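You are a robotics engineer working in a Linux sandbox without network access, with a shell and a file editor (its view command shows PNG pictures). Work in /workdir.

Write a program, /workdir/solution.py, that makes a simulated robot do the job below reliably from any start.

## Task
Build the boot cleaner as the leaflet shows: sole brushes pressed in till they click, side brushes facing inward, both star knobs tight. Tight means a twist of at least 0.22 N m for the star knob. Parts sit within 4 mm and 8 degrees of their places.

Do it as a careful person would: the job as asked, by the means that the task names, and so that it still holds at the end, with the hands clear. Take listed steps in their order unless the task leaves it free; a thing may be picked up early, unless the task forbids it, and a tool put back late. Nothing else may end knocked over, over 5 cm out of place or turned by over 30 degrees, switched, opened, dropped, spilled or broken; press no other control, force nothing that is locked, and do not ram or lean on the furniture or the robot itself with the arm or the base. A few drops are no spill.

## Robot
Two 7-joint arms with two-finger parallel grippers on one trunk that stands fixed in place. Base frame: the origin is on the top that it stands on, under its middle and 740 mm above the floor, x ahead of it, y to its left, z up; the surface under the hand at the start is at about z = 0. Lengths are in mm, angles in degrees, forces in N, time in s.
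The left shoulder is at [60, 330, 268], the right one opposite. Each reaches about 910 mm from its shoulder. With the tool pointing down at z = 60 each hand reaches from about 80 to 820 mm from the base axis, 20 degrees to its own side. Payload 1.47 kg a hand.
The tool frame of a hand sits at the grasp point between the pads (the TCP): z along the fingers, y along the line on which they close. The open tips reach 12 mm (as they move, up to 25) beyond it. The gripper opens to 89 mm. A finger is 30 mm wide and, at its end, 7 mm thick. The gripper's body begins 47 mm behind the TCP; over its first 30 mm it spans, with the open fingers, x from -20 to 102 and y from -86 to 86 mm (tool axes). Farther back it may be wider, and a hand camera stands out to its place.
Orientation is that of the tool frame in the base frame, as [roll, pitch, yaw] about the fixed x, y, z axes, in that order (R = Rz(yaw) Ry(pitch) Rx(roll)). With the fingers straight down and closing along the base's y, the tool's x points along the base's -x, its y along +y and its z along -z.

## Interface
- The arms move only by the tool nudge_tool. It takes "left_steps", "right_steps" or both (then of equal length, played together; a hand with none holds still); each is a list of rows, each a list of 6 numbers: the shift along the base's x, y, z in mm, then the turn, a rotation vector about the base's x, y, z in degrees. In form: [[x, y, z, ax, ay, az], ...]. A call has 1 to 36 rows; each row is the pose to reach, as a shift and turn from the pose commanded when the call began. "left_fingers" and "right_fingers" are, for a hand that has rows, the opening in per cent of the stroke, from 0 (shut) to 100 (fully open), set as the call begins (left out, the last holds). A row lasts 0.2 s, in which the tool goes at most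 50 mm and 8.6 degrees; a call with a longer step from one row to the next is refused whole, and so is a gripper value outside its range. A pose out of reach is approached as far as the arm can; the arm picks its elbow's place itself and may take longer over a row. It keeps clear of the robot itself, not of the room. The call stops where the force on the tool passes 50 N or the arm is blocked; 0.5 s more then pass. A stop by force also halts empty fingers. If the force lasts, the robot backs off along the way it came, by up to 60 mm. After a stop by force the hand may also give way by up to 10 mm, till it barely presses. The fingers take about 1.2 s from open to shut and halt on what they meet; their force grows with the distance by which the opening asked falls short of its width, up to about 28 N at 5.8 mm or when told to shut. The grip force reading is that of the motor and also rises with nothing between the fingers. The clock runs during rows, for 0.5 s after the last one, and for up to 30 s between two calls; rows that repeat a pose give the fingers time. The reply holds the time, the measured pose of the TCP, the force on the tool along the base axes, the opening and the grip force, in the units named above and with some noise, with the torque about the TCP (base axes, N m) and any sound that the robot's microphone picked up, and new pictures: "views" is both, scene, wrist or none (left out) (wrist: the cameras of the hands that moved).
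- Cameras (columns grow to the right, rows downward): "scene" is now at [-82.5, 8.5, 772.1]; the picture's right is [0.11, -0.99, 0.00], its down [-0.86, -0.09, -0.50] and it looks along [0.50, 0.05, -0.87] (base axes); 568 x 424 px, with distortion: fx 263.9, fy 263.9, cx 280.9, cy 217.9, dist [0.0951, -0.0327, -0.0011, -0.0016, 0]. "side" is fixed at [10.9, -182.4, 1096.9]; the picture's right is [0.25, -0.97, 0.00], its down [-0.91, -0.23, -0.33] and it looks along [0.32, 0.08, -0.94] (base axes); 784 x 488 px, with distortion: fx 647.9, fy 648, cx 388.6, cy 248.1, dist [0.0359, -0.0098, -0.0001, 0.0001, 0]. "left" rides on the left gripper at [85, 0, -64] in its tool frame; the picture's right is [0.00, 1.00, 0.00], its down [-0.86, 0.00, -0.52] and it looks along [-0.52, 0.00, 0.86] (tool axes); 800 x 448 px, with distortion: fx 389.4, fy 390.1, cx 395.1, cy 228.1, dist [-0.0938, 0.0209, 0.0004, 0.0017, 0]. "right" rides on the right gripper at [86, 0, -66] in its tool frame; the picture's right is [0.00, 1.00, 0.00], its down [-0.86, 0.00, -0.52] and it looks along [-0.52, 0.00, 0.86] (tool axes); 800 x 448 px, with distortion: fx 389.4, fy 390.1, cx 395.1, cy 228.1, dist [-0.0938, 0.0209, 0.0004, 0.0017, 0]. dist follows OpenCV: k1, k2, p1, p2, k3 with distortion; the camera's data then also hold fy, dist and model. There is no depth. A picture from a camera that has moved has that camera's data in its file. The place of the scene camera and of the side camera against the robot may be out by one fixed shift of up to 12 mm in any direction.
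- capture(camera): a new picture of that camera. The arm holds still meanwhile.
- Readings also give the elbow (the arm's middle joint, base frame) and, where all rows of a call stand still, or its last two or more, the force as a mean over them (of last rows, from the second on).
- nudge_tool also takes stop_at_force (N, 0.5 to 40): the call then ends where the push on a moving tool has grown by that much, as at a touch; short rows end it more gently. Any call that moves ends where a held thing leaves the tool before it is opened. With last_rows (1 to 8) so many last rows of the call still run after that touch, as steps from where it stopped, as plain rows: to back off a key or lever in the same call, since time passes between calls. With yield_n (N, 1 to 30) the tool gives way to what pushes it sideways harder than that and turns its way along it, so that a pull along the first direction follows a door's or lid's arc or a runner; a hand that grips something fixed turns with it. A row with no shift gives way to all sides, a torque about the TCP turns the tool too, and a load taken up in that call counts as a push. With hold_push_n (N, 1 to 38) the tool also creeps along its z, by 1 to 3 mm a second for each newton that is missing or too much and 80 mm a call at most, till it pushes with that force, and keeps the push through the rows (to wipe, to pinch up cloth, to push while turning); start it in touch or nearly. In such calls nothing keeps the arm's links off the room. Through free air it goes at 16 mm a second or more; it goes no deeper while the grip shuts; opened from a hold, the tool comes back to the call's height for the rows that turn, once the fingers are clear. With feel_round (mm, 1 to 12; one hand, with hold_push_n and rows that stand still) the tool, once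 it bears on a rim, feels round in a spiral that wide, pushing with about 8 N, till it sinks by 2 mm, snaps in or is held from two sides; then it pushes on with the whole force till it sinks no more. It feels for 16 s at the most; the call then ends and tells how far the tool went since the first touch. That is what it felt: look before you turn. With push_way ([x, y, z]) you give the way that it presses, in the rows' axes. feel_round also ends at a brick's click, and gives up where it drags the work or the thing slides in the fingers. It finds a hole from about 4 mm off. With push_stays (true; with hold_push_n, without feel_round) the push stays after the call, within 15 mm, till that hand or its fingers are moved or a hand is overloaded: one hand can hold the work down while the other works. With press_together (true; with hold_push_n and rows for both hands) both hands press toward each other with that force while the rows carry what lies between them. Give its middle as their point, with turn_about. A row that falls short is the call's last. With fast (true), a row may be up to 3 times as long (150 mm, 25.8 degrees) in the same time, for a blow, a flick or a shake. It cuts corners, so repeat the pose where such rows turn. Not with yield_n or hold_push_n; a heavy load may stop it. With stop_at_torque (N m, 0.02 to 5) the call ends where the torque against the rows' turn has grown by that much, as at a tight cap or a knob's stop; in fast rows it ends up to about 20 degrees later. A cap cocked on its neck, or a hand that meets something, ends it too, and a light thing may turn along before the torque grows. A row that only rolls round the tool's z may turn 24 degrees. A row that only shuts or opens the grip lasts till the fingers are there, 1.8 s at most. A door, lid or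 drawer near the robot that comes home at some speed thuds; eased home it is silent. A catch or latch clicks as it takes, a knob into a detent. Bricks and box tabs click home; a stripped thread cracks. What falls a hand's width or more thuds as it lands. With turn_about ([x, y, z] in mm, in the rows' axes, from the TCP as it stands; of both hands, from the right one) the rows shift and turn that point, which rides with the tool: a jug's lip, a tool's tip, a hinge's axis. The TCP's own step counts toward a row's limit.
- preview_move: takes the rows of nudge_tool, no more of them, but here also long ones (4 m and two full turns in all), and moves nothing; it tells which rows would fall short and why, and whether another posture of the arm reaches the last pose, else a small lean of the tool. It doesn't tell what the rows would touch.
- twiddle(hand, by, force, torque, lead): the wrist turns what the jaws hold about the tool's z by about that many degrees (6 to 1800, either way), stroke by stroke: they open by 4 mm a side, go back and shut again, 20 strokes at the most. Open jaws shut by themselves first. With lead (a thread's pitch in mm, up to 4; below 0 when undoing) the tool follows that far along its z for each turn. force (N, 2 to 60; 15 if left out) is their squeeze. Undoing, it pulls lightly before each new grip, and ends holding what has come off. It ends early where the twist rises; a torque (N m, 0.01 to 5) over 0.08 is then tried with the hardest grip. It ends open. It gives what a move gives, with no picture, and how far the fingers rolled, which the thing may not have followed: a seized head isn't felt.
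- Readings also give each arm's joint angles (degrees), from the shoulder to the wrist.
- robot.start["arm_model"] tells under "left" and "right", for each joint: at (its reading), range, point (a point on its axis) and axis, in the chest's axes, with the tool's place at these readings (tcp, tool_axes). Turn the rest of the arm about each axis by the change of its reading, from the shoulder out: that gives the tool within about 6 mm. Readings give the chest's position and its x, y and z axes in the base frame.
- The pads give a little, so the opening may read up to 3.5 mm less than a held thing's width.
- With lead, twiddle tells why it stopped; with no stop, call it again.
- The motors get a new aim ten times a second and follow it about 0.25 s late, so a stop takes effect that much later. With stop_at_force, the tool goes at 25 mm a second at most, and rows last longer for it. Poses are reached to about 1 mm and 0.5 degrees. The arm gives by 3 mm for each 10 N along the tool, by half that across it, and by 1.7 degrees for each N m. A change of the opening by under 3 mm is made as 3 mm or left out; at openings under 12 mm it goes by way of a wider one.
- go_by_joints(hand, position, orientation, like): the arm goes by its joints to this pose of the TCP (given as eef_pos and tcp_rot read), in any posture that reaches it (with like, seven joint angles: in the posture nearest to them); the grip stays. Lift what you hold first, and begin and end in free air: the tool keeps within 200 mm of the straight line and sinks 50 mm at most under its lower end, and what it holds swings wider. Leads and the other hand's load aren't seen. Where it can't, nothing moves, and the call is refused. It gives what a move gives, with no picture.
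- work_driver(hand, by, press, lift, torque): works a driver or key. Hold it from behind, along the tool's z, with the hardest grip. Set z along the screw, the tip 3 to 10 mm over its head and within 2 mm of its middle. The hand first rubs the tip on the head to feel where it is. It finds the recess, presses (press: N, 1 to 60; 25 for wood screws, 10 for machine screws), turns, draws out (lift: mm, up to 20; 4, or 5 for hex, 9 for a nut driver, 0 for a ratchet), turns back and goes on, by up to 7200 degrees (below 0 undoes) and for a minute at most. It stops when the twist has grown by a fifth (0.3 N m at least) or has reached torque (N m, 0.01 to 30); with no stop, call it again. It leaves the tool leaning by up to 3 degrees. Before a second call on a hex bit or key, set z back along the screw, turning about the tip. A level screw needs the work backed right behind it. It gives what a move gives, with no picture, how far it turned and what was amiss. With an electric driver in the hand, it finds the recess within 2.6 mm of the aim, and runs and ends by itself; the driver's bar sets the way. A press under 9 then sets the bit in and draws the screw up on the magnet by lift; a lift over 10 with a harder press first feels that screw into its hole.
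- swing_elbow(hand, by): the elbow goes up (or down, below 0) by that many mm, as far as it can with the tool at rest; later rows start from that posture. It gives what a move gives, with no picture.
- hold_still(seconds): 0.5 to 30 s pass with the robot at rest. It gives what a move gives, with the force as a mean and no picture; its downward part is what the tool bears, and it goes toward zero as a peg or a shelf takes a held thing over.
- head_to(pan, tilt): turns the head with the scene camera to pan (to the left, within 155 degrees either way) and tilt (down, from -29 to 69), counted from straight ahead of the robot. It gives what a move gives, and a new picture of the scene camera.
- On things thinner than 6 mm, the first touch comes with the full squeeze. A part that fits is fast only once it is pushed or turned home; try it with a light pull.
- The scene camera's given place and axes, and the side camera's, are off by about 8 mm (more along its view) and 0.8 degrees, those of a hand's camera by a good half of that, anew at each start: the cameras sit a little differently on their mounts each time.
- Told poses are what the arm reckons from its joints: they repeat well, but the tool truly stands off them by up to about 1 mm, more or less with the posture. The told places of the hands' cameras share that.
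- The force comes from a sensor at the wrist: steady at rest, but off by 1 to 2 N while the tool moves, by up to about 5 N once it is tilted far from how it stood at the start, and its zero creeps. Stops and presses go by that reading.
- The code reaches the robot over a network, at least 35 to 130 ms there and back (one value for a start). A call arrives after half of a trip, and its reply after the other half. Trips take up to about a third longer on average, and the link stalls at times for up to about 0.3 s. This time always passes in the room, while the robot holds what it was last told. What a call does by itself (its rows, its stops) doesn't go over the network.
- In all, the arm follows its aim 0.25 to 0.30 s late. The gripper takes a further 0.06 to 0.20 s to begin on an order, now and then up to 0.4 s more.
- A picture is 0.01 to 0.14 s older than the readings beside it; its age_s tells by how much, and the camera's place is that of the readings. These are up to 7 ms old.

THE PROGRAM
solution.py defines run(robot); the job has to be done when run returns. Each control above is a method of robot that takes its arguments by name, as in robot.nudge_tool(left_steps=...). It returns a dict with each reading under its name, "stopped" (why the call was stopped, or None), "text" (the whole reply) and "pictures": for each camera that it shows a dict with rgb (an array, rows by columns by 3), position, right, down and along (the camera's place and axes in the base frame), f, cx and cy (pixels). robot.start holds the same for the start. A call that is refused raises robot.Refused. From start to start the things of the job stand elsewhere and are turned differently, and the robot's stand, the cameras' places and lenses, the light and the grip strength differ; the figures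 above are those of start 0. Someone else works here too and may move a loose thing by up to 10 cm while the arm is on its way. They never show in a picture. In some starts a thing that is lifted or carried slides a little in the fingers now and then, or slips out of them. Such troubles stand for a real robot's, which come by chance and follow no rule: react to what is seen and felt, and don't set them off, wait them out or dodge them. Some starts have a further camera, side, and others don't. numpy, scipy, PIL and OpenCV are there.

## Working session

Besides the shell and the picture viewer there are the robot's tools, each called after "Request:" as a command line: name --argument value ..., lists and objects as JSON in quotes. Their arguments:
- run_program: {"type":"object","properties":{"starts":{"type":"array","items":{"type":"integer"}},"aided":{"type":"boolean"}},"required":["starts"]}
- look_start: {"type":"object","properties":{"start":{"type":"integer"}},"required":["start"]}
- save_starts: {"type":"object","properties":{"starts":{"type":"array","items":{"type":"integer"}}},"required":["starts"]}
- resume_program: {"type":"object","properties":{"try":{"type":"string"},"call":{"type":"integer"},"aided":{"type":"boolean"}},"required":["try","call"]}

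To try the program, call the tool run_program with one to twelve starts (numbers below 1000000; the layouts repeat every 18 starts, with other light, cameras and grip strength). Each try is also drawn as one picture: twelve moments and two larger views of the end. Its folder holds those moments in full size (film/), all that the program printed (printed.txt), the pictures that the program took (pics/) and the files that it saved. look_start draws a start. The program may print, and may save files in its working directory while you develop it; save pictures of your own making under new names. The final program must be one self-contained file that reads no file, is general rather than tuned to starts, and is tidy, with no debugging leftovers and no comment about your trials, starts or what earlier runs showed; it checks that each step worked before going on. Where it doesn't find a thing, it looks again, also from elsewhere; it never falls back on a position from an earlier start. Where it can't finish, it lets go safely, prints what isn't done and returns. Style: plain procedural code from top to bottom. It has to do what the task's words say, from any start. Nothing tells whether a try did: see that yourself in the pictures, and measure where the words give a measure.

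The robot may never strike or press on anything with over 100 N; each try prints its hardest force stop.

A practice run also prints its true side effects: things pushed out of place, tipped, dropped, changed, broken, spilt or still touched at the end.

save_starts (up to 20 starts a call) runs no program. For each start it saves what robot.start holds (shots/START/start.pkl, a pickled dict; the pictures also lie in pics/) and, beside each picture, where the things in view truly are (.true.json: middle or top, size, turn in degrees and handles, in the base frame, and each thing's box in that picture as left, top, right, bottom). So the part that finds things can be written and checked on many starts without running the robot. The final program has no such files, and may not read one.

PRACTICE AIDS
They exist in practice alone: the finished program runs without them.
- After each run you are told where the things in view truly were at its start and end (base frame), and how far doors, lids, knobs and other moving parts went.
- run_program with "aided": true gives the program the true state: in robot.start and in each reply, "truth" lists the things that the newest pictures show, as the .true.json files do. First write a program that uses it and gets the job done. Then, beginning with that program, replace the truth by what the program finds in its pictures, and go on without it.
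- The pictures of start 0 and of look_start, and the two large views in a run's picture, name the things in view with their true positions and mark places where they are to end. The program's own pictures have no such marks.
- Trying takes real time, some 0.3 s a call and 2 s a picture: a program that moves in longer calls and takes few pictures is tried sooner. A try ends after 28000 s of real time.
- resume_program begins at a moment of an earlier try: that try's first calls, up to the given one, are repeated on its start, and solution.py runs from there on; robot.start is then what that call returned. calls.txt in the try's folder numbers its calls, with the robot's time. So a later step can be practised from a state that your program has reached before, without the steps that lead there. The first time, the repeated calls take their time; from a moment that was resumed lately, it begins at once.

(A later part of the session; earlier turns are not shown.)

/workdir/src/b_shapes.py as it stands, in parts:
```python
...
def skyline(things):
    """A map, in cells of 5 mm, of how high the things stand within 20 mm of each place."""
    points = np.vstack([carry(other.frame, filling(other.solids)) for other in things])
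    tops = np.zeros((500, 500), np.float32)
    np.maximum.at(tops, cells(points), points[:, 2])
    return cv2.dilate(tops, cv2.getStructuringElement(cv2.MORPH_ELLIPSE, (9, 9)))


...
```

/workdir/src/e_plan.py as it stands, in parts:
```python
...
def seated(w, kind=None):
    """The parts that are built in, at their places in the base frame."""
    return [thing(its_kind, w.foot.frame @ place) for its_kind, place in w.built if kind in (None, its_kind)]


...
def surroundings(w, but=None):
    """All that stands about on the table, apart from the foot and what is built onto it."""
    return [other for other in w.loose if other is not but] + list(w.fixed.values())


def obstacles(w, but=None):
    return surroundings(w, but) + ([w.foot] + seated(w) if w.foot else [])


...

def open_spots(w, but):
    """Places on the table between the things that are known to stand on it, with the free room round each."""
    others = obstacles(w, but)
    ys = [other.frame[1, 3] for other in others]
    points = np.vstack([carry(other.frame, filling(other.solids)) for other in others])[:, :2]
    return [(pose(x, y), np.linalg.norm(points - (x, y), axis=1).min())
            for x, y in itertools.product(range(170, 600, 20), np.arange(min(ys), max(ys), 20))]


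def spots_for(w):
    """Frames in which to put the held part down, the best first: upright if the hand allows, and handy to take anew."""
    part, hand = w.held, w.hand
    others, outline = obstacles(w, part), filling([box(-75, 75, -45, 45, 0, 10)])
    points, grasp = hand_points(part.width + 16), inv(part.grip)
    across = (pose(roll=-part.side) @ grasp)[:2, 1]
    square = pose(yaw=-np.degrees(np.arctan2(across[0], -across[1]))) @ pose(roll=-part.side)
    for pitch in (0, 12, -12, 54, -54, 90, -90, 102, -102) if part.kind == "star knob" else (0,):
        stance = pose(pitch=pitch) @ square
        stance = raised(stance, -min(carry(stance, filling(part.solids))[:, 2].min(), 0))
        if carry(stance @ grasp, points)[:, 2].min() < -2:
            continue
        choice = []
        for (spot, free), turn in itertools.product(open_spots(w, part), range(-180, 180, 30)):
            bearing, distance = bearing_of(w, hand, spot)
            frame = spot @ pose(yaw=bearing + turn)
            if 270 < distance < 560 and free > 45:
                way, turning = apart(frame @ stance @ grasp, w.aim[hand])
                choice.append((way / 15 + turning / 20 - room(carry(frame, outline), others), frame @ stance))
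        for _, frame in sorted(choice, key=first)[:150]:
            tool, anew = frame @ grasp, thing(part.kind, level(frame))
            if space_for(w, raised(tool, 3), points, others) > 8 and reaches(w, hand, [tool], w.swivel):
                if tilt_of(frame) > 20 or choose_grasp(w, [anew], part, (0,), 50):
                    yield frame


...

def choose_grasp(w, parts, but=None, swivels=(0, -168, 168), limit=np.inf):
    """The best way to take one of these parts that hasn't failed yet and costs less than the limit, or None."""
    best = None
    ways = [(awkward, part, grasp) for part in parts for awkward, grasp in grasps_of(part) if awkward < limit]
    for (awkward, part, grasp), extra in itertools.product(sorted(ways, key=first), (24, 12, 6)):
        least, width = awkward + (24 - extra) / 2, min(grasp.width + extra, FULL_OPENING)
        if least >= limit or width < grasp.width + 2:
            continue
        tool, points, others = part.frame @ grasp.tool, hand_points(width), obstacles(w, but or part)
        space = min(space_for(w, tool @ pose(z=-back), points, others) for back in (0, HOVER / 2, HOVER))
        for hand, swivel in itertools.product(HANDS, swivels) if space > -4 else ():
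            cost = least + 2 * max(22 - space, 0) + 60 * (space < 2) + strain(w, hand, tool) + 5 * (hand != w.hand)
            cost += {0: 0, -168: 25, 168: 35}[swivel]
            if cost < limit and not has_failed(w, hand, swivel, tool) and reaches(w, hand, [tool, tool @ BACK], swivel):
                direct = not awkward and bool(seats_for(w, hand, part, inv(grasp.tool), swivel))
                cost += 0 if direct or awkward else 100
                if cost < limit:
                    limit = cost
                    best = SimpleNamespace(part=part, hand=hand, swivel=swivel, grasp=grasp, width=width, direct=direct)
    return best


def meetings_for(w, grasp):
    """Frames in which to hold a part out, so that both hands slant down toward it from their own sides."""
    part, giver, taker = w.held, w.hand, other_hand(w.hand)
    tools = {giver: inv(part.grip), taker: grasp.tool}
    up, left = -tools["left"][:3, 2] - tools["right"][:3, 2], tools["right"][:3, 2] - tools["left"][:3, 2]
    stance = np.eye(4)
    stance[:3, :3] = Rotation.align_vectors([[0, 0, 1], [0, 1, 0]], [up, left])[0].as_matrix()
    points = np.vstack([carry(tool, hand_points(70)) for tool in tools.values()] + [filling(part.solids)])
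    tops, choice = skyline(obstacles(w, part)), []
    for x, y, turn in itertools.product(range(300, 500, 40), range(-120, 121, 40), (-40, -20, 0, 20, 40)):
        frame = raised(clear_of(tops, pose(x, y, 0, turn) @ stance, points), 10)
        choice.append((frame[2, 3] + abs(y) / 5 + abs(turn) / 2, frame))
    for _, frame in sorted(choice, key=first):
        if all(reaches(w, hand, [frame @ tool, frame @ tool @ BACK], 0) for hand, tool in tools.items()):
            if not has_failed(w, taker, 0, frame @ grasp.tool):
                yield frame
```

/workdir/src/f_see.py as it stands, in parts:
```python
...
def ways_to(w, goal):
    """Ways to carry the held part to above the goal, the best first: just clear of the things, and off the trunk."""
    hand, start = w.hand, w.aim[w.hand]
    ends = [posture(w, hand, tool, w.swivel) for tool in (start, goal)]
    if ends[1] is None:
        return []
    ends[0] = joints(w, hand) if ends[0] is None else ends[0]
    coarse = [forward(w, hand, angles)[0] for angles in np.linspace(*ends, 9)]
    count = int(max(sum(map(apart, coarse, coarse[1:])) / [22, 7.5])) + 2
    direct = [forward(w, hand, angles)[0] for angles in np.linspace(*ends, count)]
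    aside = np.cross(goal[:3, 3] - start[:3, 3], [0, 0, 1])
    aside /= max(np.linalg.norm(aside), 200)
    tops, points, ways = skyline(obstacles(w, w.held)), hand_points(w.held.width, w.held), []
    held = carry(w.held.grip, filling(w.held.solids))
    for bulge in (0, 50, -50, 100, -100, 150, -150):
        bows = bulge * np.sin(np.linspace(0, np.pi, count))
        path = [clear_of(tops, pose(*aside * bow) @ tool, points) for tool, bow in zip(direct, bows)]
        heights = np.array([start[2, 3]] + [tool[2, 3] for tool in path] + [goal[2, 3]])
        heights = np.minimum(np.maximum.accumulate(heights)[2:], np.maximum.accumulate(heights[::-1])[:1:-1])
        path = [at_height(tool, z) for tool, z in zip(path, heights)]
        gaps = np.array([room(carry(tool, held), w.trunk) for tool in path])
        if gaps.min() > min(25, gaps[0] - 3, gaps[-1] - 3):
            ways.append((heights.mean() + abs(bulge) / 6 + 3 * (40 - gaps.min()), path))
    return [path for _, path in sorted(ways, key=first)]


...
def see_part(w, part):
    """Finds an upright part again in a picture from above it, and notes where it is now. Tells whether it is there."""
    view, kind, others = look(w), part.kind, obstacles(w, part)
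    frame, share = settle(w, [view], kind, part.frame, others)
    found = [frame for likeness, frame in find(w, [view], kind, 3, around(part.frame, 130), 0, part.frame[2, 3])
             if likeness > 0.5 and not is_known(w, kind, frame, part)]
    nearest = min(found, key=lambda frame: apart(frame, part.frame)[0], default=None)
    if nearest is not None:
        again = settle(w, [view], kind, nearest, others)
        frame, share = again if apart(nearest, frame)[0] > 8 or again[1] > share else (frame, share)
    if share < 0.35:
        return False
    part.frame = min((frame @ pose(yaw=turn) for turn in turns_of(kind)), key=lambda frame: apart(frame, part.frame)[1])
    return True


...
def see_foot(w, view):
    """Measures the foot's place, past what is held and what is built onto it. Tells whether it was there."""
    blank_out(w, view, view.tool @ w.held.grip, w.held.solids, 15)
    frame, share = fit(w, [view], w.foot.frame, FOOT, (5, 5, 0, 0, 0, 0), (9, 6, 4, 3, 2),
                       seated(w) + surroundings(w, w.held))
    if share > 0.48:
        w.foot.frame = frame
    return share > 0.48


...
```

```bash
cd /workdir; cat t9.py; (time timeout 200 python3 t9.py 0 1) 2>&1 | tail -20
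```

```text
from lab import *
import time,sys
st=pickle.load(open('shots/0/start.pkl','rb')); L=pickle.load(open('my/layouts.pkl','rb'))
def mkworld(i):
    w=SimpleNamespace(robot=SimpleNamespace(start=st),built=[],held=None,hand='left',swivel=0,failed=[],trunk=[thing("head's post",pose())]+[thing("arm's base",pose(60,330*s)) for s in (-1,1)])
    w.loose=[thing(k,T) for k,T in L[i] if k in PARTS]; w.fixed={k:thing(k,T) for k,T in L[i] if k in('rest','leaflet')}; w.foot=[thing(k,T) for k,T in L[i] if k=='foot'][0]
    return w
HL=[]
def in_reach(w,hand,*goals): HL.append([g[2,3] for g in goals]); return True
def move(*a,**k): return True
def travel(*a,**k): HL.append('travel'); return True
import lab; lab.in_reach,lab.move,lab.travel=in_reach,move,travel
if __name__=='__main__':
  for i in map(int,sys.argv[1:]):
    w=mkworld(i)
    t=time.time(); out=[]; hs=[]; tmax=0
    for k in PARTS:
        for _ in range(8):
            if not free_seats(w,k): break
            t1=time.time()
            p=choose_grasp(w,[q for q in w.loose if q.kind==k])
            if p is None: out.append('FAIL '+k); w.built.append((k,free_seats(w,k)[0])); continue
            tmax=max(tmax,time.time()-t1)
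            w.hand=p.hand; w.held=p.part; w.swivel=p.swivel; p.part.grip=inv(p.grasp.tool); p.part.width=p.grasp.width; tool=p.part.frame@p.grasp.tool
            w.aim={p.hand:tool}
            sp=room(carry(tool,hand_points(p.width)),obstacles(w,p.part)); r=np.linalg.norm(tool[:2,3]-shoulder(w,p.hand))
            s=seats_for(w,p.hand,p.part,p.part.grip,p.swivel)[0] if p.direct else None
            if s is None or sp<10 or p.swivel: out.append('%s %s r%d sw%d sp%d%s'%(k[:4],p.hand[0],r,p.swivel,sp,' VIA lean%d'%np.degrees(np.arccos(min(1,-tool[2,2]))) if s is None else ''))
            if s is None:
                t1=time.time(); f=next((f for f in spots_for(w) if haul(w,raised(f@inv(p.part.grip),25))),None)
                if f is None: out.append('NOSPOT'); break
                out.append('spot %.1fs'%(time.time()-t1)); p.part.frame=level(f)
            else:
                if not haul(w,w.foot.frame@at_height(s,max(PARTS[k].entry,45)+18)@inv(p.part.grip)): HL.append('travel')
                w.loose=[q for q in w.loose if q is not p.part]; w.built.append((k,s))
            hs.append(k[:2]+(':%d/%d'%(max(HL[-1])-tool[2,3],len(HL[-1])) if HL[-1]!='travel' else ':TRAVEL'))
            w.held=None
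    print(i,round(time.time()-t),'s max %.1f'%tmax,' | '.join(out)); print('     ',' '.join(hs),flush=True)
0 4 s max 1.2 sole r r221 sw168 sp32 | star r r218 sw-168 sp40
      so:64/23 so:122/12 so:122/21 mu:117/15 si:127/26 si:127/17 ra:124/17 ra:124/14 st:127/14 st:127/14
1 3 s max 0.6 sole l r266 sw0 sp7 | mud  r r612 sw0 sp5 | rain l r173 sw168 sp40 | rain r r178 sw168 sp40
      so:63/14 so:122/10 so:104/19 mu:117/16 si:127/14 si:127/16 ra:124/15 ra:124/17 st:127/16 st:127/15

real	0m7.826s
user	0m7.941s
sys	0m0.061s
```

Request:
run_program --starts '[30,31,32,33,35,36,37,38]' --aided true

```text
start 30: the program ran to its end; ended at 273 s after 154 calls; force stops 0; side effects: none; picture: runs/022_start30/film.png
truly, at the start (base frame, mm): boot cleaner foot middle [317.0, 55.0, 55.0], turned -97.0 degrees; side brush middle [551.0, 353.0, 43.0], turned -103.0 degrees; rain cover middle [212.0, -310.0, 8.0], turned 150.0 degrees; side brush middle [429.0, -188.0, 43.0], turned -176.0 degrees; rain cover middle [94.0, 31.0, 8.0], turned -174.0 degrees; mud bar middle [485.0, 27.0, 29.0], turned -92.0 degrees; sole brush middle [364.0, 255.0, 19.0], turned -75.0 degrees; sole brush middle [376.0, 372.0, 19.0], turned -82.0 degrees; sole brush middle [273.0, -162.0, 19.0], turned -90.0 degrees; star knob middle [609.0, 121.0, 12.0], turned 38.0 degrees; star knob middle [316.0, -257.0, 12.0], turned 88.0 degrees; boot cleaner leaflet middle [631.0, -301.0, 133.0], turned -96.0 degrees; slotted rest middle [485.0, 27.0, 9.0], turned -92.0 degrees
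truly, at the end (base frame, mm): boot cleaner foot middle [317.0, 55.0, 55.0], turned -97.0 degrees; side brush middle [551.0, 353.0, 43.0], turned -103.0 degrees; rain cover middle [212.0, -310.0, 8.0], turned 150.0 degrees; side brush middle [429.0, -188.0, 43.0], turned -176.0 degrees; rain cover middle [94.0, 31.0, 8.0], turned -174.0 degrees; mud bar middle [236.0, 65.0, 35.0], turned -98.0 degrees; sole brush middle [324.0, 54.0, 31.0], turned -97.0 degrees; sole brush middle [316.0, -1.0, 31.0], turned -98.0 degrees; sole brush middle [331.0, 110.0, 31.0], turned 83.0 degrees; star knob middle [609.0, 121.0, 12.0], turned 38.0 degrees; star knob middle [316.0, -257.0, 12.0], turned 88.0 degrees
Stopped, since the mud bar can't be brought to a free spot.
Not built in: 1 mud bar, 2 side brush, 2 rain cover, 2 star knob.
pictures 32 real s 613 cpu 86

start 31: the program ran to its end; ended at 456 s after 254 calls; force stops 0; side effects: none; picture: runs/022_start31/film.png
truly, at the start (base frame, mm): boot cleaner foot middle [366.0, 150.0, 55.0], turned -90.0 degrees; side brush middle [231.0, 499.0, 43.0], turned 45.0 degrees; rain cover middle [170.0, -158.0, 8.0], turned -93.0 degrees; side brush middle [410.0, -133.0, 43.0], turned -165.0 degrees; rain cover middle [115.0, 195.0, 8.0], turned -157.0 degrees; mud bar middle [535.0, 189.0, 29.0], turned -121.0 degrees; sole brush middle [384.0, 365.0, 19.0], turned -114.0 degrees; sole brush middle [414.0, 506.0, 19.0], turned -22.0 degrees; sole brush middle [211.0, 44.0, 19.0], turned -4.0 degrees; star knob middle [132.0, 21.0, 12.0], turned 127.0 degrees; star knob middle [314.0, -98.0, 12.0], turned 13.0 degrees; boot cleaner leaflet middle [629.0, -190.0, 133.0], turned -84.0 degrees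; slotted rest middle [535.0, 189.0, 9.0], turned -121.0 degrees
truly, at the end (base frame, mm): boot cleaner foot middle [366.0, 150.0, 55.0], turned -90.0 degrees; side brush middle [231.0, 499.0, 43.0], turned 45.0 degrees; rain cover middle [170.0, -158.0, 8.0], turned -93.0 degrees; side brush middle [410.0, -133.0, 43.0], turned -165.0 degrees; rain cover middle [115.0, 195.0, 8.0], turned -157.0 degrees; mud bar middle [535.0, 189.0, 29.0], turned -121.0 degrees; sole brush middle [373.0, 150.0, 32.0], turned -89.0 degrees; sole brush middle [373.0, 94.0, 32.0], turned -90.0 degrees; sole brush middle [373.0, 206.0, 31.0], turned -90.0 degrees; star knob middle [132.0, 21.0, 12.0], turned 127.0 degrees; star knob middle [314.0, -98.0, 12.0], turned 13.0 degrees
The sole brush slipped in the fingers.
The sole brush slipped in the fingers.
The sole brush has yet to be turned up.
Stopped, since the sole brush can't be brought to a free spot.
Not built in: 1 sole brush, 1 mud bar, 2 side brush, 2 rain cover, 2 star knob.
pictures 47 real s 943 cpu 146

start 32: the program ran to its end; ended at 401 s after 227 calls; force stops 0; side effects: none; picture: runs/022_start32/film.png
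truly, at the start (base frame, mm): boot cleaner foot middle [341.0, 46.0, 55.0], turned -91.0 degrees; side brush middle [544.0, 247.0, 43.0], turned 99.0 degrees; rain cover middle [311.0, -210.0, 8.0], turned 146.0 degrees; side brush middle [460.0, -242.0, 43.0], turned -147.0 degrees; rain cover middle [142.0, 54.0, 8.0], turned 146.0 degrees; mud bar middle [532.0, 73.0, 29.0], turned -96.0 degrees; sole brush middle [362.0, 299.0, 19.0], turned -94.0 degrees; sole brush middle [391.0, 456.0, 19.0], turned 43.0 degrees; sole brush middle [222.0, -353.0, 19.0], turned -68.0 degrees; star knob middle [177.0, 191.0, 12.0], turned 70.0 degrees; star knob middle [111.0, -115.0, 12.0], turned 25.0 degrees; slotted rest middle [532.0, 73.0, 9.0], turned -96.0 degrees; boot cleaner leaflet middle [652.0, -261.0, 133.0], turned -90.0 degrees
truly, at the end (base frame, mm): boot cleaner foot middle [341.0, 46.0, 55.0], turned -91.0 degrees; side brush middle [350.0, 141.0, 55.0], turned -92.0 degrees; rain cover middle [311.0, -210.0, 8.0], turned 146.0 degrees; side brush middle [344.0, -49.0, 55.0], turned 89.0 degrees; rain cover middle [142.0, 54.0, 8.0], turned 146.0 degrees; mud bar middle [259.0, 49.0, 35.0], turned -92.0 degrees; sole brush middle [349.0, 102.0, 31.0], turned -91.0 degrees; sole brush middle [347.0, 46.0, 31.0], turned 88.0 degrees; sole brush middle [346.0, -10.0, 31.0], turned -91.0 degrees; star knob middle [177.0, 191.0, 12.0], turned 70.0 degrees; star knob middle [111.0, -115.0, 12.0], turned 25.0 degrees
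Stopped, since the side brush can't be brought to a free spot.
Not built in: 1 side brush, 2 rain cover, 2 star knob.
pictures 44 real s 805 cpu 89

start 33: the program ran to its end; ended at 259 s after 502 calls; force stops 0; side effects: none; picture: runs/022_start33/film.png
truly, at the start (base frame, mm): boot cleaner foot middle [356.0, 71.0, 55.0], turned -85.0 degrees; side brush middle [557.0, 244.0, 43.0], turned -169.0 degrees; rain cover middle [144.0, -197.0, 8.0], turned -151.0 degrees; side brush middle [442.0, -309.0, 43.0], turned -15.0 degrees; rain cover middle [167.0, 30.0, 8.0], turned 50.0 degrees; mud bar middle [511.0, 44.0, 29.0], turned -92.0 degrees; sole brush middle [426.0, 308.0, 19.0], turned -106.0 degrees; sole brush middle [224.0, 434.0, 19.0], turned -43.0 degrees; sole brush middle [324.0, -138.0, 19.0], turned 91.0 degrees; star knob middle [211.0, 135.0, 12.0], turned 118.0 degrees; star knob middle [279.0, -341.0, 12.0], turned -100.0 degrees; boot cleaner leaflet middle [637.0, -290.0, 133.0], turned -84.0 degrees; slotted rest middle [511.0, 44.0, 9.0], turned -92.0 degrees
truly, at the end (base frame, mm): boot cleaner foot middle [356.0, 71.0, 55.0], turned -85.0 degrees; side brush middle [557.0, 244.0, 43.0], turned -169.0 degrees; rain cover middle [144.0, -197.0, 8.0], turned -151.0 degrees; side brush middle [442.0, -309.0, 43.0], turned -15.0 degrees; rain cover middle [167.0, 30.0, 8.0], turned 50.0 degrees; mud bar middle [511.0, 44.0, 29.0], turned -92.0 degrees; sole brush middle [358.0, 128.0, 31.0], turned 95.0 degrees; sole brush middle [223.0, 435.0, 19.0], turned -44.0 degrees; sole brush middle [363.0, 72.0, 31.0], turned -85.0 degrees; star knob middle [211.0, 135.0, 12.0], turned 118.0 degrees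; star knob middle [279.0, -341.0, 12.0], turned -100.0 degrees
Stopped, since the sole brush can't be brought to a free spot.
Not built in: 1 sole brush, 1 mud bar, 2 side brush, 2 rain cover, 2 star knob.
pictures 29 real s 789 cpu 61

start 35: the program ran to its end; ended at 383 s after 256 calls; force stops 0; side effects: none; picture: runs/022_start35/film.png
truly, at the start (base frame, mm): boot cleaner foot middle [358.0, 35.0, 55.0], turned -90.0 degrees; side brush middle [537.0, 268.0, 43.0], turned 59.0 degrees; rain cover middle [303.0, -197.0, 8.0], turned 130.0 degrees; side brush middle [469.0, -252.0, 43.0], turned 158.0 degrees; rain cover middle [242.0, 335.0, 8.0], turned 1.0 degrees; mud bar middle [514.0, 45.0, 29.0], turned -99.0 degrees; sole brush middle [351.0, 232.0, 19.0], turned -74.0 degrees; sole brush middle [331.0, 417.0, 19.0], turned -21.0 degrees; sole brush middle [183.0, -255.0, 19.0], turned 8.0 degrees; star knob middle [214.0, -2.0, 12.0], turned 27.0 degrees; star knob middle [120.0, 39.0, 12.0], turned 47.0 degrees; boot cleaner leaflet middle [660.0, -250.0, 133.0], turned -92.0 degrees; slotted rest middle [514.0, 45.0, 9.0], turned -99.0 degrees
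truly, at the end (base frame, mm): boot cleaner foot middle [358.0, 35.0, 55.0], turned -90.0 degrees; side brush middle [537.0, 268.0, 43.0], turned 59.0 degrees; rain cover middle [303.0, -197.0, 8.0], turned 130.0 degrees; side brush middle [469.0, -252.0, 43.0], turned 158.0 degrees; rain cover middle [242.0, 335.0, 8.0], turned 1.0 degrees; mud bar middle [514.0, 45.0, 29.0], turned -99.0 degrees; sole brush middle [364.0, 91.0, 31.0], turned -90.0 degrees; sole brush middle [365.0, 35.0, 31.0], turned -89.0 degrees; sole brush middle [368.0, -21.0, 35.0], turned -90.0 degrees; star knob middle [214.0, -2.0, 12.0], turned 27.0 degrees; star knob middle [120.0, 39.0, 12.0], turned 47.0 degrees
Stopped, since the sole brush can't be brought to a free spot.
Not built in: 1 sole brush, 1 mud bar, 2 side brush, 2 rain cover, 2 star knob.
pictures 47 real s 813 cpu 73

start 36: the program ran to its end; ended at 227 s after 121 calls; force stops 0; side effects: none; picture: runs/022_start36/film.png
truly, at the start (base frame, mm): boot cleaner foot middle [373.0, 59.0, 55.0], turned -94.0 degrees; side brush middle [650.0, 74.0, 43.0], turned 7.0 degrees; rain cover middle [318.0, -249.0, 8.0], turned -86.0 degrees; side brush middle [339.0, -177.0, 43.0], turned -90.0 degrees; rain cover middle [157.0, -6.0, 8.0], turned 61.0 degrees; mud bar middle [546.0, 21.0, 29.0], turned -92.0 degrees; sole brush middle [307.0, 291.0, 19.0], turned -80.0 degrees; sole brush middle [450.0, 451.0, 19.0], turned -13.0 degrees; sole brush middle [250.0, -342.0, 19.0], turned 70.0 degrees; star knob middle [595.0, 213.0, 12.0], turned 60.0 degrees; star knob middle [180.0, -148.0, 12.0], turned -79.0 degrees; slotted rest middle [546.0, 21.0, 9.0], turned -92.0 degrees; boot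 cleaner leaflet middle [574.0, -327.0, 133.0], turned -90.0 degrees
truly, at the end (base frame, mm): boot cleaner foot middle [373.0, 59.0, 55.0], turned -94.0 degrees; side brush middle [650.0, 74.0, 43.0], turned 7.0 degrees; rain cover middle [318.0, -249.0, 8.0], turned -86.0 degrees; side brush middle [339.0, -177.0, 43.0], turned -90.0 degrees; rain cover middle [157.0, -6.0, 8.0], turned 61.0 degrees; mud bar middle [546.0, 21.0, 29.0], turned -92.0 degrees; sole brush middle [307.0, 291.0, 19.0], turned -80.0 degrees; sole brush middle [396.0, 58.0, 35.0], turned -93.0 degrees; sole brush middle [250.0, -342.0, 19.0], turned 70.0 degrees; star knob middle [596.0, 205.0, 12.0], turned 73.0 degrees; star knob middle [180.0, -148.0, 12.0], turned -79.0 degrees
The sole brush slipped in the fingers.
Stopped, since the sole brush can't be brought to a free spot.
Not built in: 3 sole brush, 1 mud bar, 2 side brush, 2 rain cover, 2 star knob.
pictures 32 real s 544 cpu 120

start 37: the program ran to its end; ended at 843 s after 371 calls; force stops 0; side effects: none; picture: runs/022_start37/film.png
truly, at the start (base frame, mm): boot cleaner foot middle [304.0, 2.0, 55.0], turned -79.0 degrees; side brush middle [562.0, 126.0, 43.0], turned -9.0 degrees; rain cover middle [238.0, -345.0, 8.0], turned 74.0 degrees; side brush middle [412.0, -277.0, 43.0], turned 154.0 degrees; rain cover middle [66.0, 157.0, 8.0], turned 21.0 degrees; mud bar middle [480.0, 88.0, 29.0], turned -98.0 degrees; sole brush middle [271.0, 217.0, 19.0], turned -83.0 degrees; sole brush middle [253.0, 290.0, 19.0], turned -90.0 degrees; sole brush middle [225.0, -202.0, 19.0], turned -105.0 degrees; star knob middle [386.0, 337.0, 12.0], turned 35.0 degrees; star knob middle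 [95.0, -61.0, 12.0], turned -18.0 degrees; slotted rest middle [480.0, 88.0, 9.0], turned -98.0 degrees; boot cleaner leaflet middle [604.0, -292.0, 133.0], turned -94.0 degrees
truly, at the end (base frame, mm): boot cleaner foot middle [304.0, 2.0, 55.0], turned -79.0 degrees; side brush middle [293.0, 97.0, 55.0], turned -79.0 degrees; rain cover middle [332.0, -103.0, 92.0], turned 101.0 degrees; side brush middle [329.0, -90.0, 54.0], turned 101.0 degrees; rain cover middle [290.0, 109.0, 92.0], turned 101.0 degrees; mud bar middle [224.0, -14.0, 35.0], turned -79.0 degrees; sole brush middle [299.0, 58.0, 31.0], turned -79.0 degrees; sole brush middle [321.0, -51.0, 31.0], turned -79.0 degrees; sole brush middle [310.0, 3.0, 31.0], turned -79.0 degrees; star knob middle [289.0, 109.0, 112.0], turned -6.0 degrees; star knob middle [331.0, -102.0, 112.0], turned -88.0 degrees
The boot cleaner is built.
pictures 67 real s 1718 cpu 64

start 38: the program ran to its end; ended at 162 s after 89 calls; force stops 0; side effects: none; picture: runs/022_start38/film.png
truly, at the start (base frame, mm): boot cleaner foot middle [372.0, -20.0, 55.0], turned -92.0 degrees; side brush middle [516.0, 252.0, 43.0], turned -35.0 degrees; rain cover middle [264.0, -256.0, 8.0], turned 75.0 degrees; side brush middle [485.0, -288.0, 43.0], turned 5.0 degrees; rain cover middle [111.0, 144.0, 8.0], turned 65.0 degrees; mud bar middle [554.0, 5.0, 29.0], turned -104.0 degrees; sole brush middle [139.0, -20.0, 19.0], turned 40.0 degrees; sole brush middle [317.0, 281.0, 19.0], turned -14.0 degrees; sole brush middle [306.0, -461.0, 19.0], turned -138.0 degrees; star knob middle [394.0, 160.0, 12.0], turned -137.0 degrees; star knob middle [172.0, -129.0, 12.0], turned -92.0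 degrees; boot cleaner leaflet middle [660.0, -345.0, 133.0], turned -91.0 degrees; slotted rest middle [554.0, 5.0, 9.0], turned -104.0 degrees
truly, at the end (base frame, mm): boot cleaner foot middle [372.0, -20.0, 55.0], turned -92.0 degrees; side brush middle [516.0, 252.0, 43.0], turned -35.0 degrees; rain cover middle [264.0, -256.0, 8.0], turned 75.0 degrees; side brush middle [485.0, -288.0, 43.0], turned 5.0 degrees; rain cover middle [111.0, 144.0, 8.0], turned 65.0 degrees; mud bar middle [554.0, 5.0, 29.0], turned -104.0 degrees; sole brush middle [379.0, -20.0, 31.0], turned 88.0 degrees; sole brush middle [317.0, 281.0, 19.0], turned -14.0 degrees; sole brush middle [306.0, -461.0, 19.0], turned -138.0 degrees; star knob middle [394.0, 160.0, 12.0], turned -137.0 degrees; star knob middle [172.0, -129.0, 12.0], turned -92.0 degrees
Stopped, since the sole brush can't be brought to a free spot.
Not built in: 3 sole brush, 1 mud bar, 2 side brush, 2 rain cover, 2 star knob.
pictures 23 real s 400 cpu 76
```

```bash
cd /workdir; tail -22 runs/022_start38/log.txt | cut -c1-170; echo; tail -24 runs/022_start30/log.txt | cut -c1-170; echo; tail -16 runs/022_start32/log.txt | cut -c1-170
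```

```text
  55.2 calib right [1.5 1.8 3.3 -0.1 -0.3 -0.0] [378.7 -20.8 -2.4] 0.83
  72.5 calib left [-4.0 5.5 -3.0 0.0 -0.3 0.1] [378.3 -20.9 -2.4] 0.80
  72.5 parts True sole[307 -462 133] sole[139 -20 130] sole[314 290 76] mud [553 5 76] side[472 -290 -85] side[505 259 -124] rain[111 144 155] rain[263 -257 165] star[171
  72.5 state 0
  72.5 PLAN sole brush [139 -20 0] tilt 0 left 0 w 66 side 0 direct
 108.2   look 20 see_part 
 108.2   see_part True [0.6 1.5 0.0 0.0 0.0 1.0] 0.78
 116.2  close_on True [0.5 -0.0 -0.0 0.0 0.0 0.0] 0.86
 120.8   haul True [411 -22 95]
 120.8   look 22 build_in TRUE-held [0.2 -0.4 -2.9] z [-8.3 1.9]
 120.8   grip_holds False 53:3.6 15:0.4
 120.8 PUT DOWN
 120.8 put_down RAISED Trouble the sole brush can't be brought to a free spot
 120.8 PUT DOWN
 120.8 put_down RAISED Trouble the sole brush can't be brought to a free spot
 120.8     reply l [411.0 -21.9 44.8] err [0 0 25] F [0 -0 -3] o 42.0 F heard: snap st u 12.9

 192.3  close_on True [-0.3 0.0 0.5 0.0 0.0 0.0] 0.78
 200.2   haul True [347 -5 95]
 200.2   look 28 build_in TRUE-held [0.9 -0.8 0.4] z [-0.7 0.1]
 200.2   grip_holds True 52:0.2 15:0.1
 200.2   see_foot True [0.5 0.7 0.0 0.0 0.0 -0.0] 0.75
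 204.6     reply l [347.8 -4.9 45.0] err [0 -1 4] F [-0 0 0] o 42.1 F  u 13.3
 206.1  lower_into True 13.3 [0 -56]
 210.2     reply l [316.1 0.2 75.8] err [1 0 8] F [-0 0 0] o 0.0 F  
 212.2     reply l [316.5 -0.7 74.4] err [0 0 0] F [-6 8 26] o 0.0  heard: snap 
 214.4     reply l [315.4 0.5 92.8] err [-1 1 -12] F [0 0 -0] o 0.0   
 215.6  press_home True
 215.6 state 3
 215.6 PLAN mud bar [484 27 6] tilt 0 left 0 w 30 side 0 direct
 220.5   look 29 see_part 
 220.5   see_part True [1.4 0.3 0.0 0.0 0.0 0.0] 0.99
 228.1  close_on True [0.6 -0.0 -0.1 0.0 0.0 0.0] 0.87
 233.2   haul True [233 42 110]
 233.2   look 31 build_in TRUE-held [-2.3 -0.9 0.8] z [0.5 1.1]
 233.2   grip_holds False 10:0.1 47:3.5
 233.2 PUT DOWN
 233.2 put_down RAISED Trouble the mud bar can't be brought to a free spot
 233.2 PUT DOWN
 233.2 put_down RAISED Trouble the mud bar can't be brought to a free spot
 233.2     reply l [232.8 41.5 58.4] err [-0 -0 38] F [0 2 1] o 5.9 F  u 11.6

 327.6  lower_into True 12.2 [0 -108]
 330.1   look 40 see_seated 
 330.1   see_seated True [-0.1 -0.1 -0.0 0.0 0.0 0.1] 0.87
 330.1 state 7
 330.1 PLAN side brush [546 233 0] tilt 0 left 0 w 54 side 0 direct
 340.4   look 41 see_part 
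 340.4   see_part True [-0.4 -0.3 0.0 0.0 0.0 -0.0] 1.00
 349.3  close_on True [0.2 0.0 0.2 0.0 0.0 0.0] 0.96
 356.9   haul True [351 154 223]
 356.9   look 43 build_in TRUE-held [0.8 -0.1 -3.8] z [-4.2 -4.4]
 356.9   grip_holds False 65:3.2 63:3.1
 356.9 PUT DOWN
 356.9 put_down RAISED Trouble the side brush can't be brought to a free spot
 356.9 PUT DOWN
 356.9 put_down RAISED Trouble the side brush can't be brought to a free spot
 356.9     reply l [351.2 153.9 112.5] err [1 0 33] F [0 0 -2] o 30.0 F  u 16.0
```

```bash
cd /workdir; python3 - <<'EOF'
def sub(path, old, new, count=1):
    s=open(path).read(); assert old in s,(path,old); open(path,'w').write(s.replace(old,new,count))
sub('src/e_plan.py','if other is not but] + list','if other is not but and other is not w.held] + list')
sub('src/e_plan.py','choose_grasp(w, [anew], part, (0,), 50)','choose_grasp(w, [anew], (0,), 50)')
sub('src/e_plan.py','def choose_grasp(w, parts, but=None, swivels','def choose_grasp(w, parts, swivels')
sub('src/e_plan.py','obstacles(w, but or part)','obstacles(w, part)')
sub('src/e_plan.py','def open_spots(w, but):','def open_spots(w):')
sub('src/e_plan.py','others = obstacles(w, but)\n    ys','others = obstacles(w)\n    ys')
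sub('src/e_plan.py','open_spots(w, part)','open_spots(w)')
sub('src/e_plan.py','others, outline = obstacles(w, part)','others, outline = obstacles(w)')
sub('src/e_plan.py','skyline(obstacles(w, part))','skyline(obstacles(w))')
sub('src/f_see.py','skyline(obstacles(w, w.held))','skyline(obstacles(w))')
sub('src/f_see.py','seated(w) + surroundings(w, w.held)','seated(w) + surroundings(w)')
EOF
sed -n '4,200p' runs/022_start31/log.txt | grep -v "^ *[0-9.]* state" | cut -c1-150 | tail -62; echo; grep -v "reach False" runs/022_start33/log.txt | tail -14 | cut -c1-150; grep -c "reach False" runs/022_start33/log.txt
```

```text
 176.3 PLAN sole brush [419 295 55] tilt 165 left 0 w 65.4 side 180 via
 205.0  close_on True [0.4 -0.0 -0.0 0.0 0.0 0.0] 0.82
 205.0 PUT DOWN
 211.2   haul True [434 394 65]
 211.2     reply l [434.6 394.0 41.4] err [0 -0 9] F [-1 -0 1] o 42.2 F  u 39.3
 216.7 put_down RAISED Lost has yet to be turned up
 221.8   look 31 look_from 
 224.6   look 32 look_from 
 227.3   look 33 look_from 
 230.1   look 34 look_from 
 230.1   identify sole brush 4 ('[409 390 38 10 180]', True, False)
 230.1 PLAN sole brush [211 45 0] tilt 0 left 0 w 48 side 0 direct
 247.5   look 35 see_part 
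 247.5   see_part True [1.4 0.9 0.0 0.0 0.0 0.6] 0.85
 255.2  close_on True [-0.2 0.0 -0.3 0.0 0.0 0.0] 0.84
 261.7   haul True [404 207 95]
 261.7   look 37 build_in TRUE-held [-1.3 0.2 -2.3] z [-7.7 1.6]
 261.7   grip_holds False 55:4.6 16:1.3
 261.7 PUT DOWN
 269.8   haul True [574 358 57]
 269.8     reply l [574.3 358.0 32.9] err [1 -0 8] F [-1 0 1] o 42.2 F  u 0.7
 275.5  put down at [574 358 143]
 275.5 PLAN sole brush [570 390 0] tilt 0 left 0 w 66 side 0 direct
 282.1   look 38 see_part 
 282.1   see_part True [-1.0 0.5 0.0 0.0 0.0 0.4] 0.66
 290.1  close_on True [-0.3 0.0 0.2 0.0 0.0 0.0] 0.82
 297.3   haul True [405 207 95]
 297.3   look 40 build_in TRUE-held [-0.7 -0.1 0.3] z [-1.9 0.1]
 297.3   grip_holds True 54:0.7 17:0.1
 297.3   see_foot True [-0.5 -0.2 0.0 0.0 0.0 0.0] 0.70
 301.6     reply l [405.3 206.5 45.1] err [1 -0 4] F [0 -1 1] o 42.2 F  u 13.3
 303.2  lower_into True 13.3 [0 56]
 307.5     reply l [371.5 207.3 75.8] err [-0 0 8] F [-0 -0 1] o 0.0 F  
 309.4     reply l [371.8 207.0 74.4] err [0 0 0] F [-10 3 26] o 0.0  heard: snap 
 311.6     reply l [371.1 207.5 94.4] err [-1 0 -10] F [-0 -1 -0] o 0.0   
 312.8  press_home True
 312.8 PLAN sole brush [409 390 38] tilt 180 left 0 w 65.4 side 180 via
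 324.7  close_on True [-0.6 0.0 0.1 0.0 0.0 0.0] 0.53
 331.9   haul True [274 122 120]
 344.0  close_on True [1.5 -0.0 0.0 0.0 0.0 0.0] 0.60
 351.0 HANDED True
 357.5   haul True [270 -55 106]
 369.2  close_on True [-2.3 0.0 -0.6 0.0 0.0 0.0] 0.67
 376.1 HANDED True
 376.1 PUT DOWN
 386.0   haul True [424 396 58]
 386.0     reply l [423.7 396.2 32.8] err [-0 0 8] F [-1 -0 0] o 42.2 F  u -0.1
 391.6  put down at [423 397 143]
 391.6 PLAN sole brush [390 390 0] tilt 0 left 0 w 66 side 0 direct
 400.3   look 44 see_part 
 400.3   see_part True [0.0 1.8 0.0 0.0 0.0 0.0] 0.57
 408.3  close_on True [0.1 0.0 0.2 0.0 0.0 0.0] 0.82
 415.5   haul True [404 95 95]
 415.5   look 46 build_in TRUE-held [-0.2 0.3 -2.1] z [-7.3 0.6]
 415.5   grip_holds False 55:2.8 16:1.1
 415.5 PUT DOWN
 415.5 put_down RAISED Trouble the sole brush can't be brought to a free spot
 415.5 PUT DOWN
 415.5 put_down RAISED Trouble the sole brush can't be brought to a free spot
 415.5     reply l [404.0 94.3 46.3] err [0 -1 26] F [-1 -1 -0] o 42.2 F  u 14.4
 449.0     reply l [403.9 90.6 45.6] err [-0 -4 -1] F [0 -9 -4] o 56.2   
 450.4     reply l [403.9 95.5 157.2] err [-0 1 1] F [-1 0 0] o 58.5  heard: pop 

 212.4   haul False [214 -123 57]
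 212.4   haul False [200 -90 57]
 212.4   haul False [293 -129 57]
 212.4   haul False [244 -122 57]
 212.4   haul False [186 -100 57]
 212.4   haul False [205 -120 57]
 212.4   haul False [201 -90 57]
 212.4   haul False [238 -131 57]
 212.4   haul False [193 -104 57]
 212.4   haul False [234 -143 57]
 212.4   haul False [205 -101 57]
 212.4   haul False [224 -102 57]
 212.4 put_down RAISED Trouble the sole brush can't be brought to a free spot
 212.4     reply l [244.7 457.4 32.1] err [-0 -0 12] F [-1 -1 2] o 42.0 F  u -0.1
360
```

```bash
cd /workdir; sed -n '4,40p' runs/022_start31/log.txt | grep -v "^ *[0-9.]* state" | cut -c1-150; echo; awk '$1>170' runs/022_start33/log.txt | head -30 | cut -c1-150; grep -n preview runs/022_start33/calls.txt | sed -n '8,14p'; echo;  sed -n '4,200p' runs/022_start36/log.txt | grep -v "^ *[0-9.]* state" | cut -c1-150 | tail -32
```

```text
  73.1 PLAN sole brush [385 373 0] tilt 0 left 0 w 66 side 0 direct
 109.6   look 20 see_part 
 109.6   see_part True [-1.5 5.7 0.0 0.0 0.0 0.2] 0.90
 117.5  close_on True [0.2 -0.0 0.4 0.0 0.0 0.0] 0.84
 122.4   haul True [404 151 95]
 122.4   look 22 build_in TRUE-held [-1.6 -0.2 -0.1] z [-1.6 -0.1]
 122.4   grip_holds True 55:1.2 16:0.3
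 122.4   see_foot True [0.3 0.4 0.0 0.0 0.0 0.0] 0.77
 124.7     reply l [404.7 151.1 49.2] err [0 -0 3] F [0 -0 -1] o 42.2 F  u 17.4
 127.4   look 23 lower_into TRUE-held [-1.5 0.2 0.3] z [-2.2 0.3]
 127.4   grip_holds True 55:0.9 16:0.1
 130.1     reply l [403.5 150.4 45.1] err [1 -1 4] F [1 -1 1] o 42.2 F  u 13.3
 131.6  lower_into True 13.3 [0 0]
 135.1     reply l [372.1 152.2 75.7] err [-0 1 8] F [-0 0 0] o 0.0 F  
 137.1     reply l [372.4 151.4 74.4] err [0 0 0] F [-8 4 26] o 0.0  heard: snap 
 139.3     reply l [371.9 151.9 93.5] err [-0 0 -11] F [0 0 -0] o 0.0   
 140.5  press_home True
 140.5 PLAN sole brush [411 507 0] tilt 0 left 0 w 66 side 0 direct
 145.8   look 24 see_part 
 145.8   see_part True [3.2 -2.6 0.0 0.0 0.0 -2.6] 0.72
 153.9  close_on True [-3.6 0.0 -0.4 0.0 0.0 0.0] 0.78
 158.6 take_reply RAISED Lost slipped in the fingers
 159.4 PUT DOWN
 159.4     reply l [444.8 277.6 162.9] err [-18 -100 97] F [0 -0 0] o 0.0  the held thing left the tool; the commanded pose   u 122.4
 163.3 take_reply RAISED Lost slipped in the fingers
 167.9   look 26 look_from 
 170.7   look 27 look_from 
 173.5   look 28 look_from 
 176.3   look 29 look_from 
 176.3   identify sole brush 4 ('[419 295 55 69 165]', False, False)
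 176.3 PLAN sole brush [419 295 55] tilt 165 left 0 w 65.4 side 180 via
 205.0  close_on True [0.4 -0.0 -0.0 0.0 0.0 0.0] 0.82
 205.0 PUT DOWN

 170.5   haul True [388 132 95]
 170.5   look 25 build_in TRUE-held [-0.4 0.3 0.4] z [-1.1 0.4]
 170.5   grip_holds True 58:0.2 16:0.3
 170.5   see_foot True [1.2 -1.1 0.0 0.0 0.0 0.0] 0.68
 172.8     reply l [389.5 130.7 49.1] err [0 -0 3] F [2 -0 0] o 42.0 F  u 17.2
 175.8   look 26 lower_into TRUE-held [-0.8 0.5 0.7] z [-0.8 0.7]
 175.8   grip_holds True 58:1.6 16:0.2
 176.7     reply l [386.7 130.8 48.6] err [-1 -0 3] F [-0 0 -1] o 42.0 F  u 17.0
 181.9     reply l [390.6 131.3 44.5] err [-0 -0 3] F [-0 -1 1] o 42.0 F  u 12.4
 183.6  lower_into True 12.4 [0 56]
 188.0     reply l [357.1 128.7 75.2] err [0 0 8] F [-0 -0 1] o 0.0 F  
 189.9     reply l [356.9 128.3 73.9] err [0 0 0] F [-6 4 24] o 0.0  heard: snap 
 192.1     reply l [356.7 128.8 94.2] err [-0 0 -10] F [-0 -0 0] o 0.0   
 193.3  press_home True
 193.3 state 2
 193.3 PLAN sole brush [221 436 0] tilt 0 left 168 w 66 side 0 direct
 204.4   look 27 see_part 
 204.4   see_part True [-0.2 -2.0 0.0 0.0 0.0 0.3] 0.96
 212.4  close_on True [-0.6 0.0 -0.1 0.0 0.0 0.0] 0.74
 212.4   reach False left [400 20 95] 27
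 212.4   reach False left [400 20 95] 27
 212.4   reach False left [400 20 95] 27
 212.4   reach False left [400 20 95] 27
 212.4   reach False left [400 20 95] 27
 212.4   reach False left [400 20 95] 27
 212.4   reach False left [400 20 95] 27
 212.4   haul False [400 20 95]
 212.4   reach False left [335 14 95] 26
 212.4   reach False left [335 14 95] 26
 212.4   reach False left [335 14 95] 26
25:25 31.6 s preview_move
28:28 34.8 s preview_move
31:31 38.3 s preview_move
34:34 40.5 s preview_move
37:37 44.0 s preview_move
40:40 48.1 s preview_move
43:43 50.2 s preview_move

 136.5 parts False sole[249 -343 162] sole[307 292 10] sole[450 452 77] mud [546 21 88] side[339 -165 180] rain[318 -250 4] rain[157 -6 151] star[179 
 136.5 PLAN sole brush [450 452 0] tilt 0 left 0 w 66 side 0 direct
 174.9   look 30 see_part 
 174.9   see_part True [2.8 0.1 0.0 0.0 0.0 -0.0] 0.62
 182.9  close_on True [-3.7 0.0 0.2 0.0 0.0 0.0] 0.87
 188.8 take_reply RAISED Lost slipped in the fingers
 189.5 PUT DOWN
 189.5 put_down RAISED Trouble the sole brush can't be brought to a free spot
 189.5 PUT DOWN
 189.5 put_down RAISED Trouble the sole brush can't be brought to a free spot
 189.5     reply l [414.1 57.3 64.6] err [0 -0 45] F [0 0 -0] o 36.0 F  u 24.6
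```

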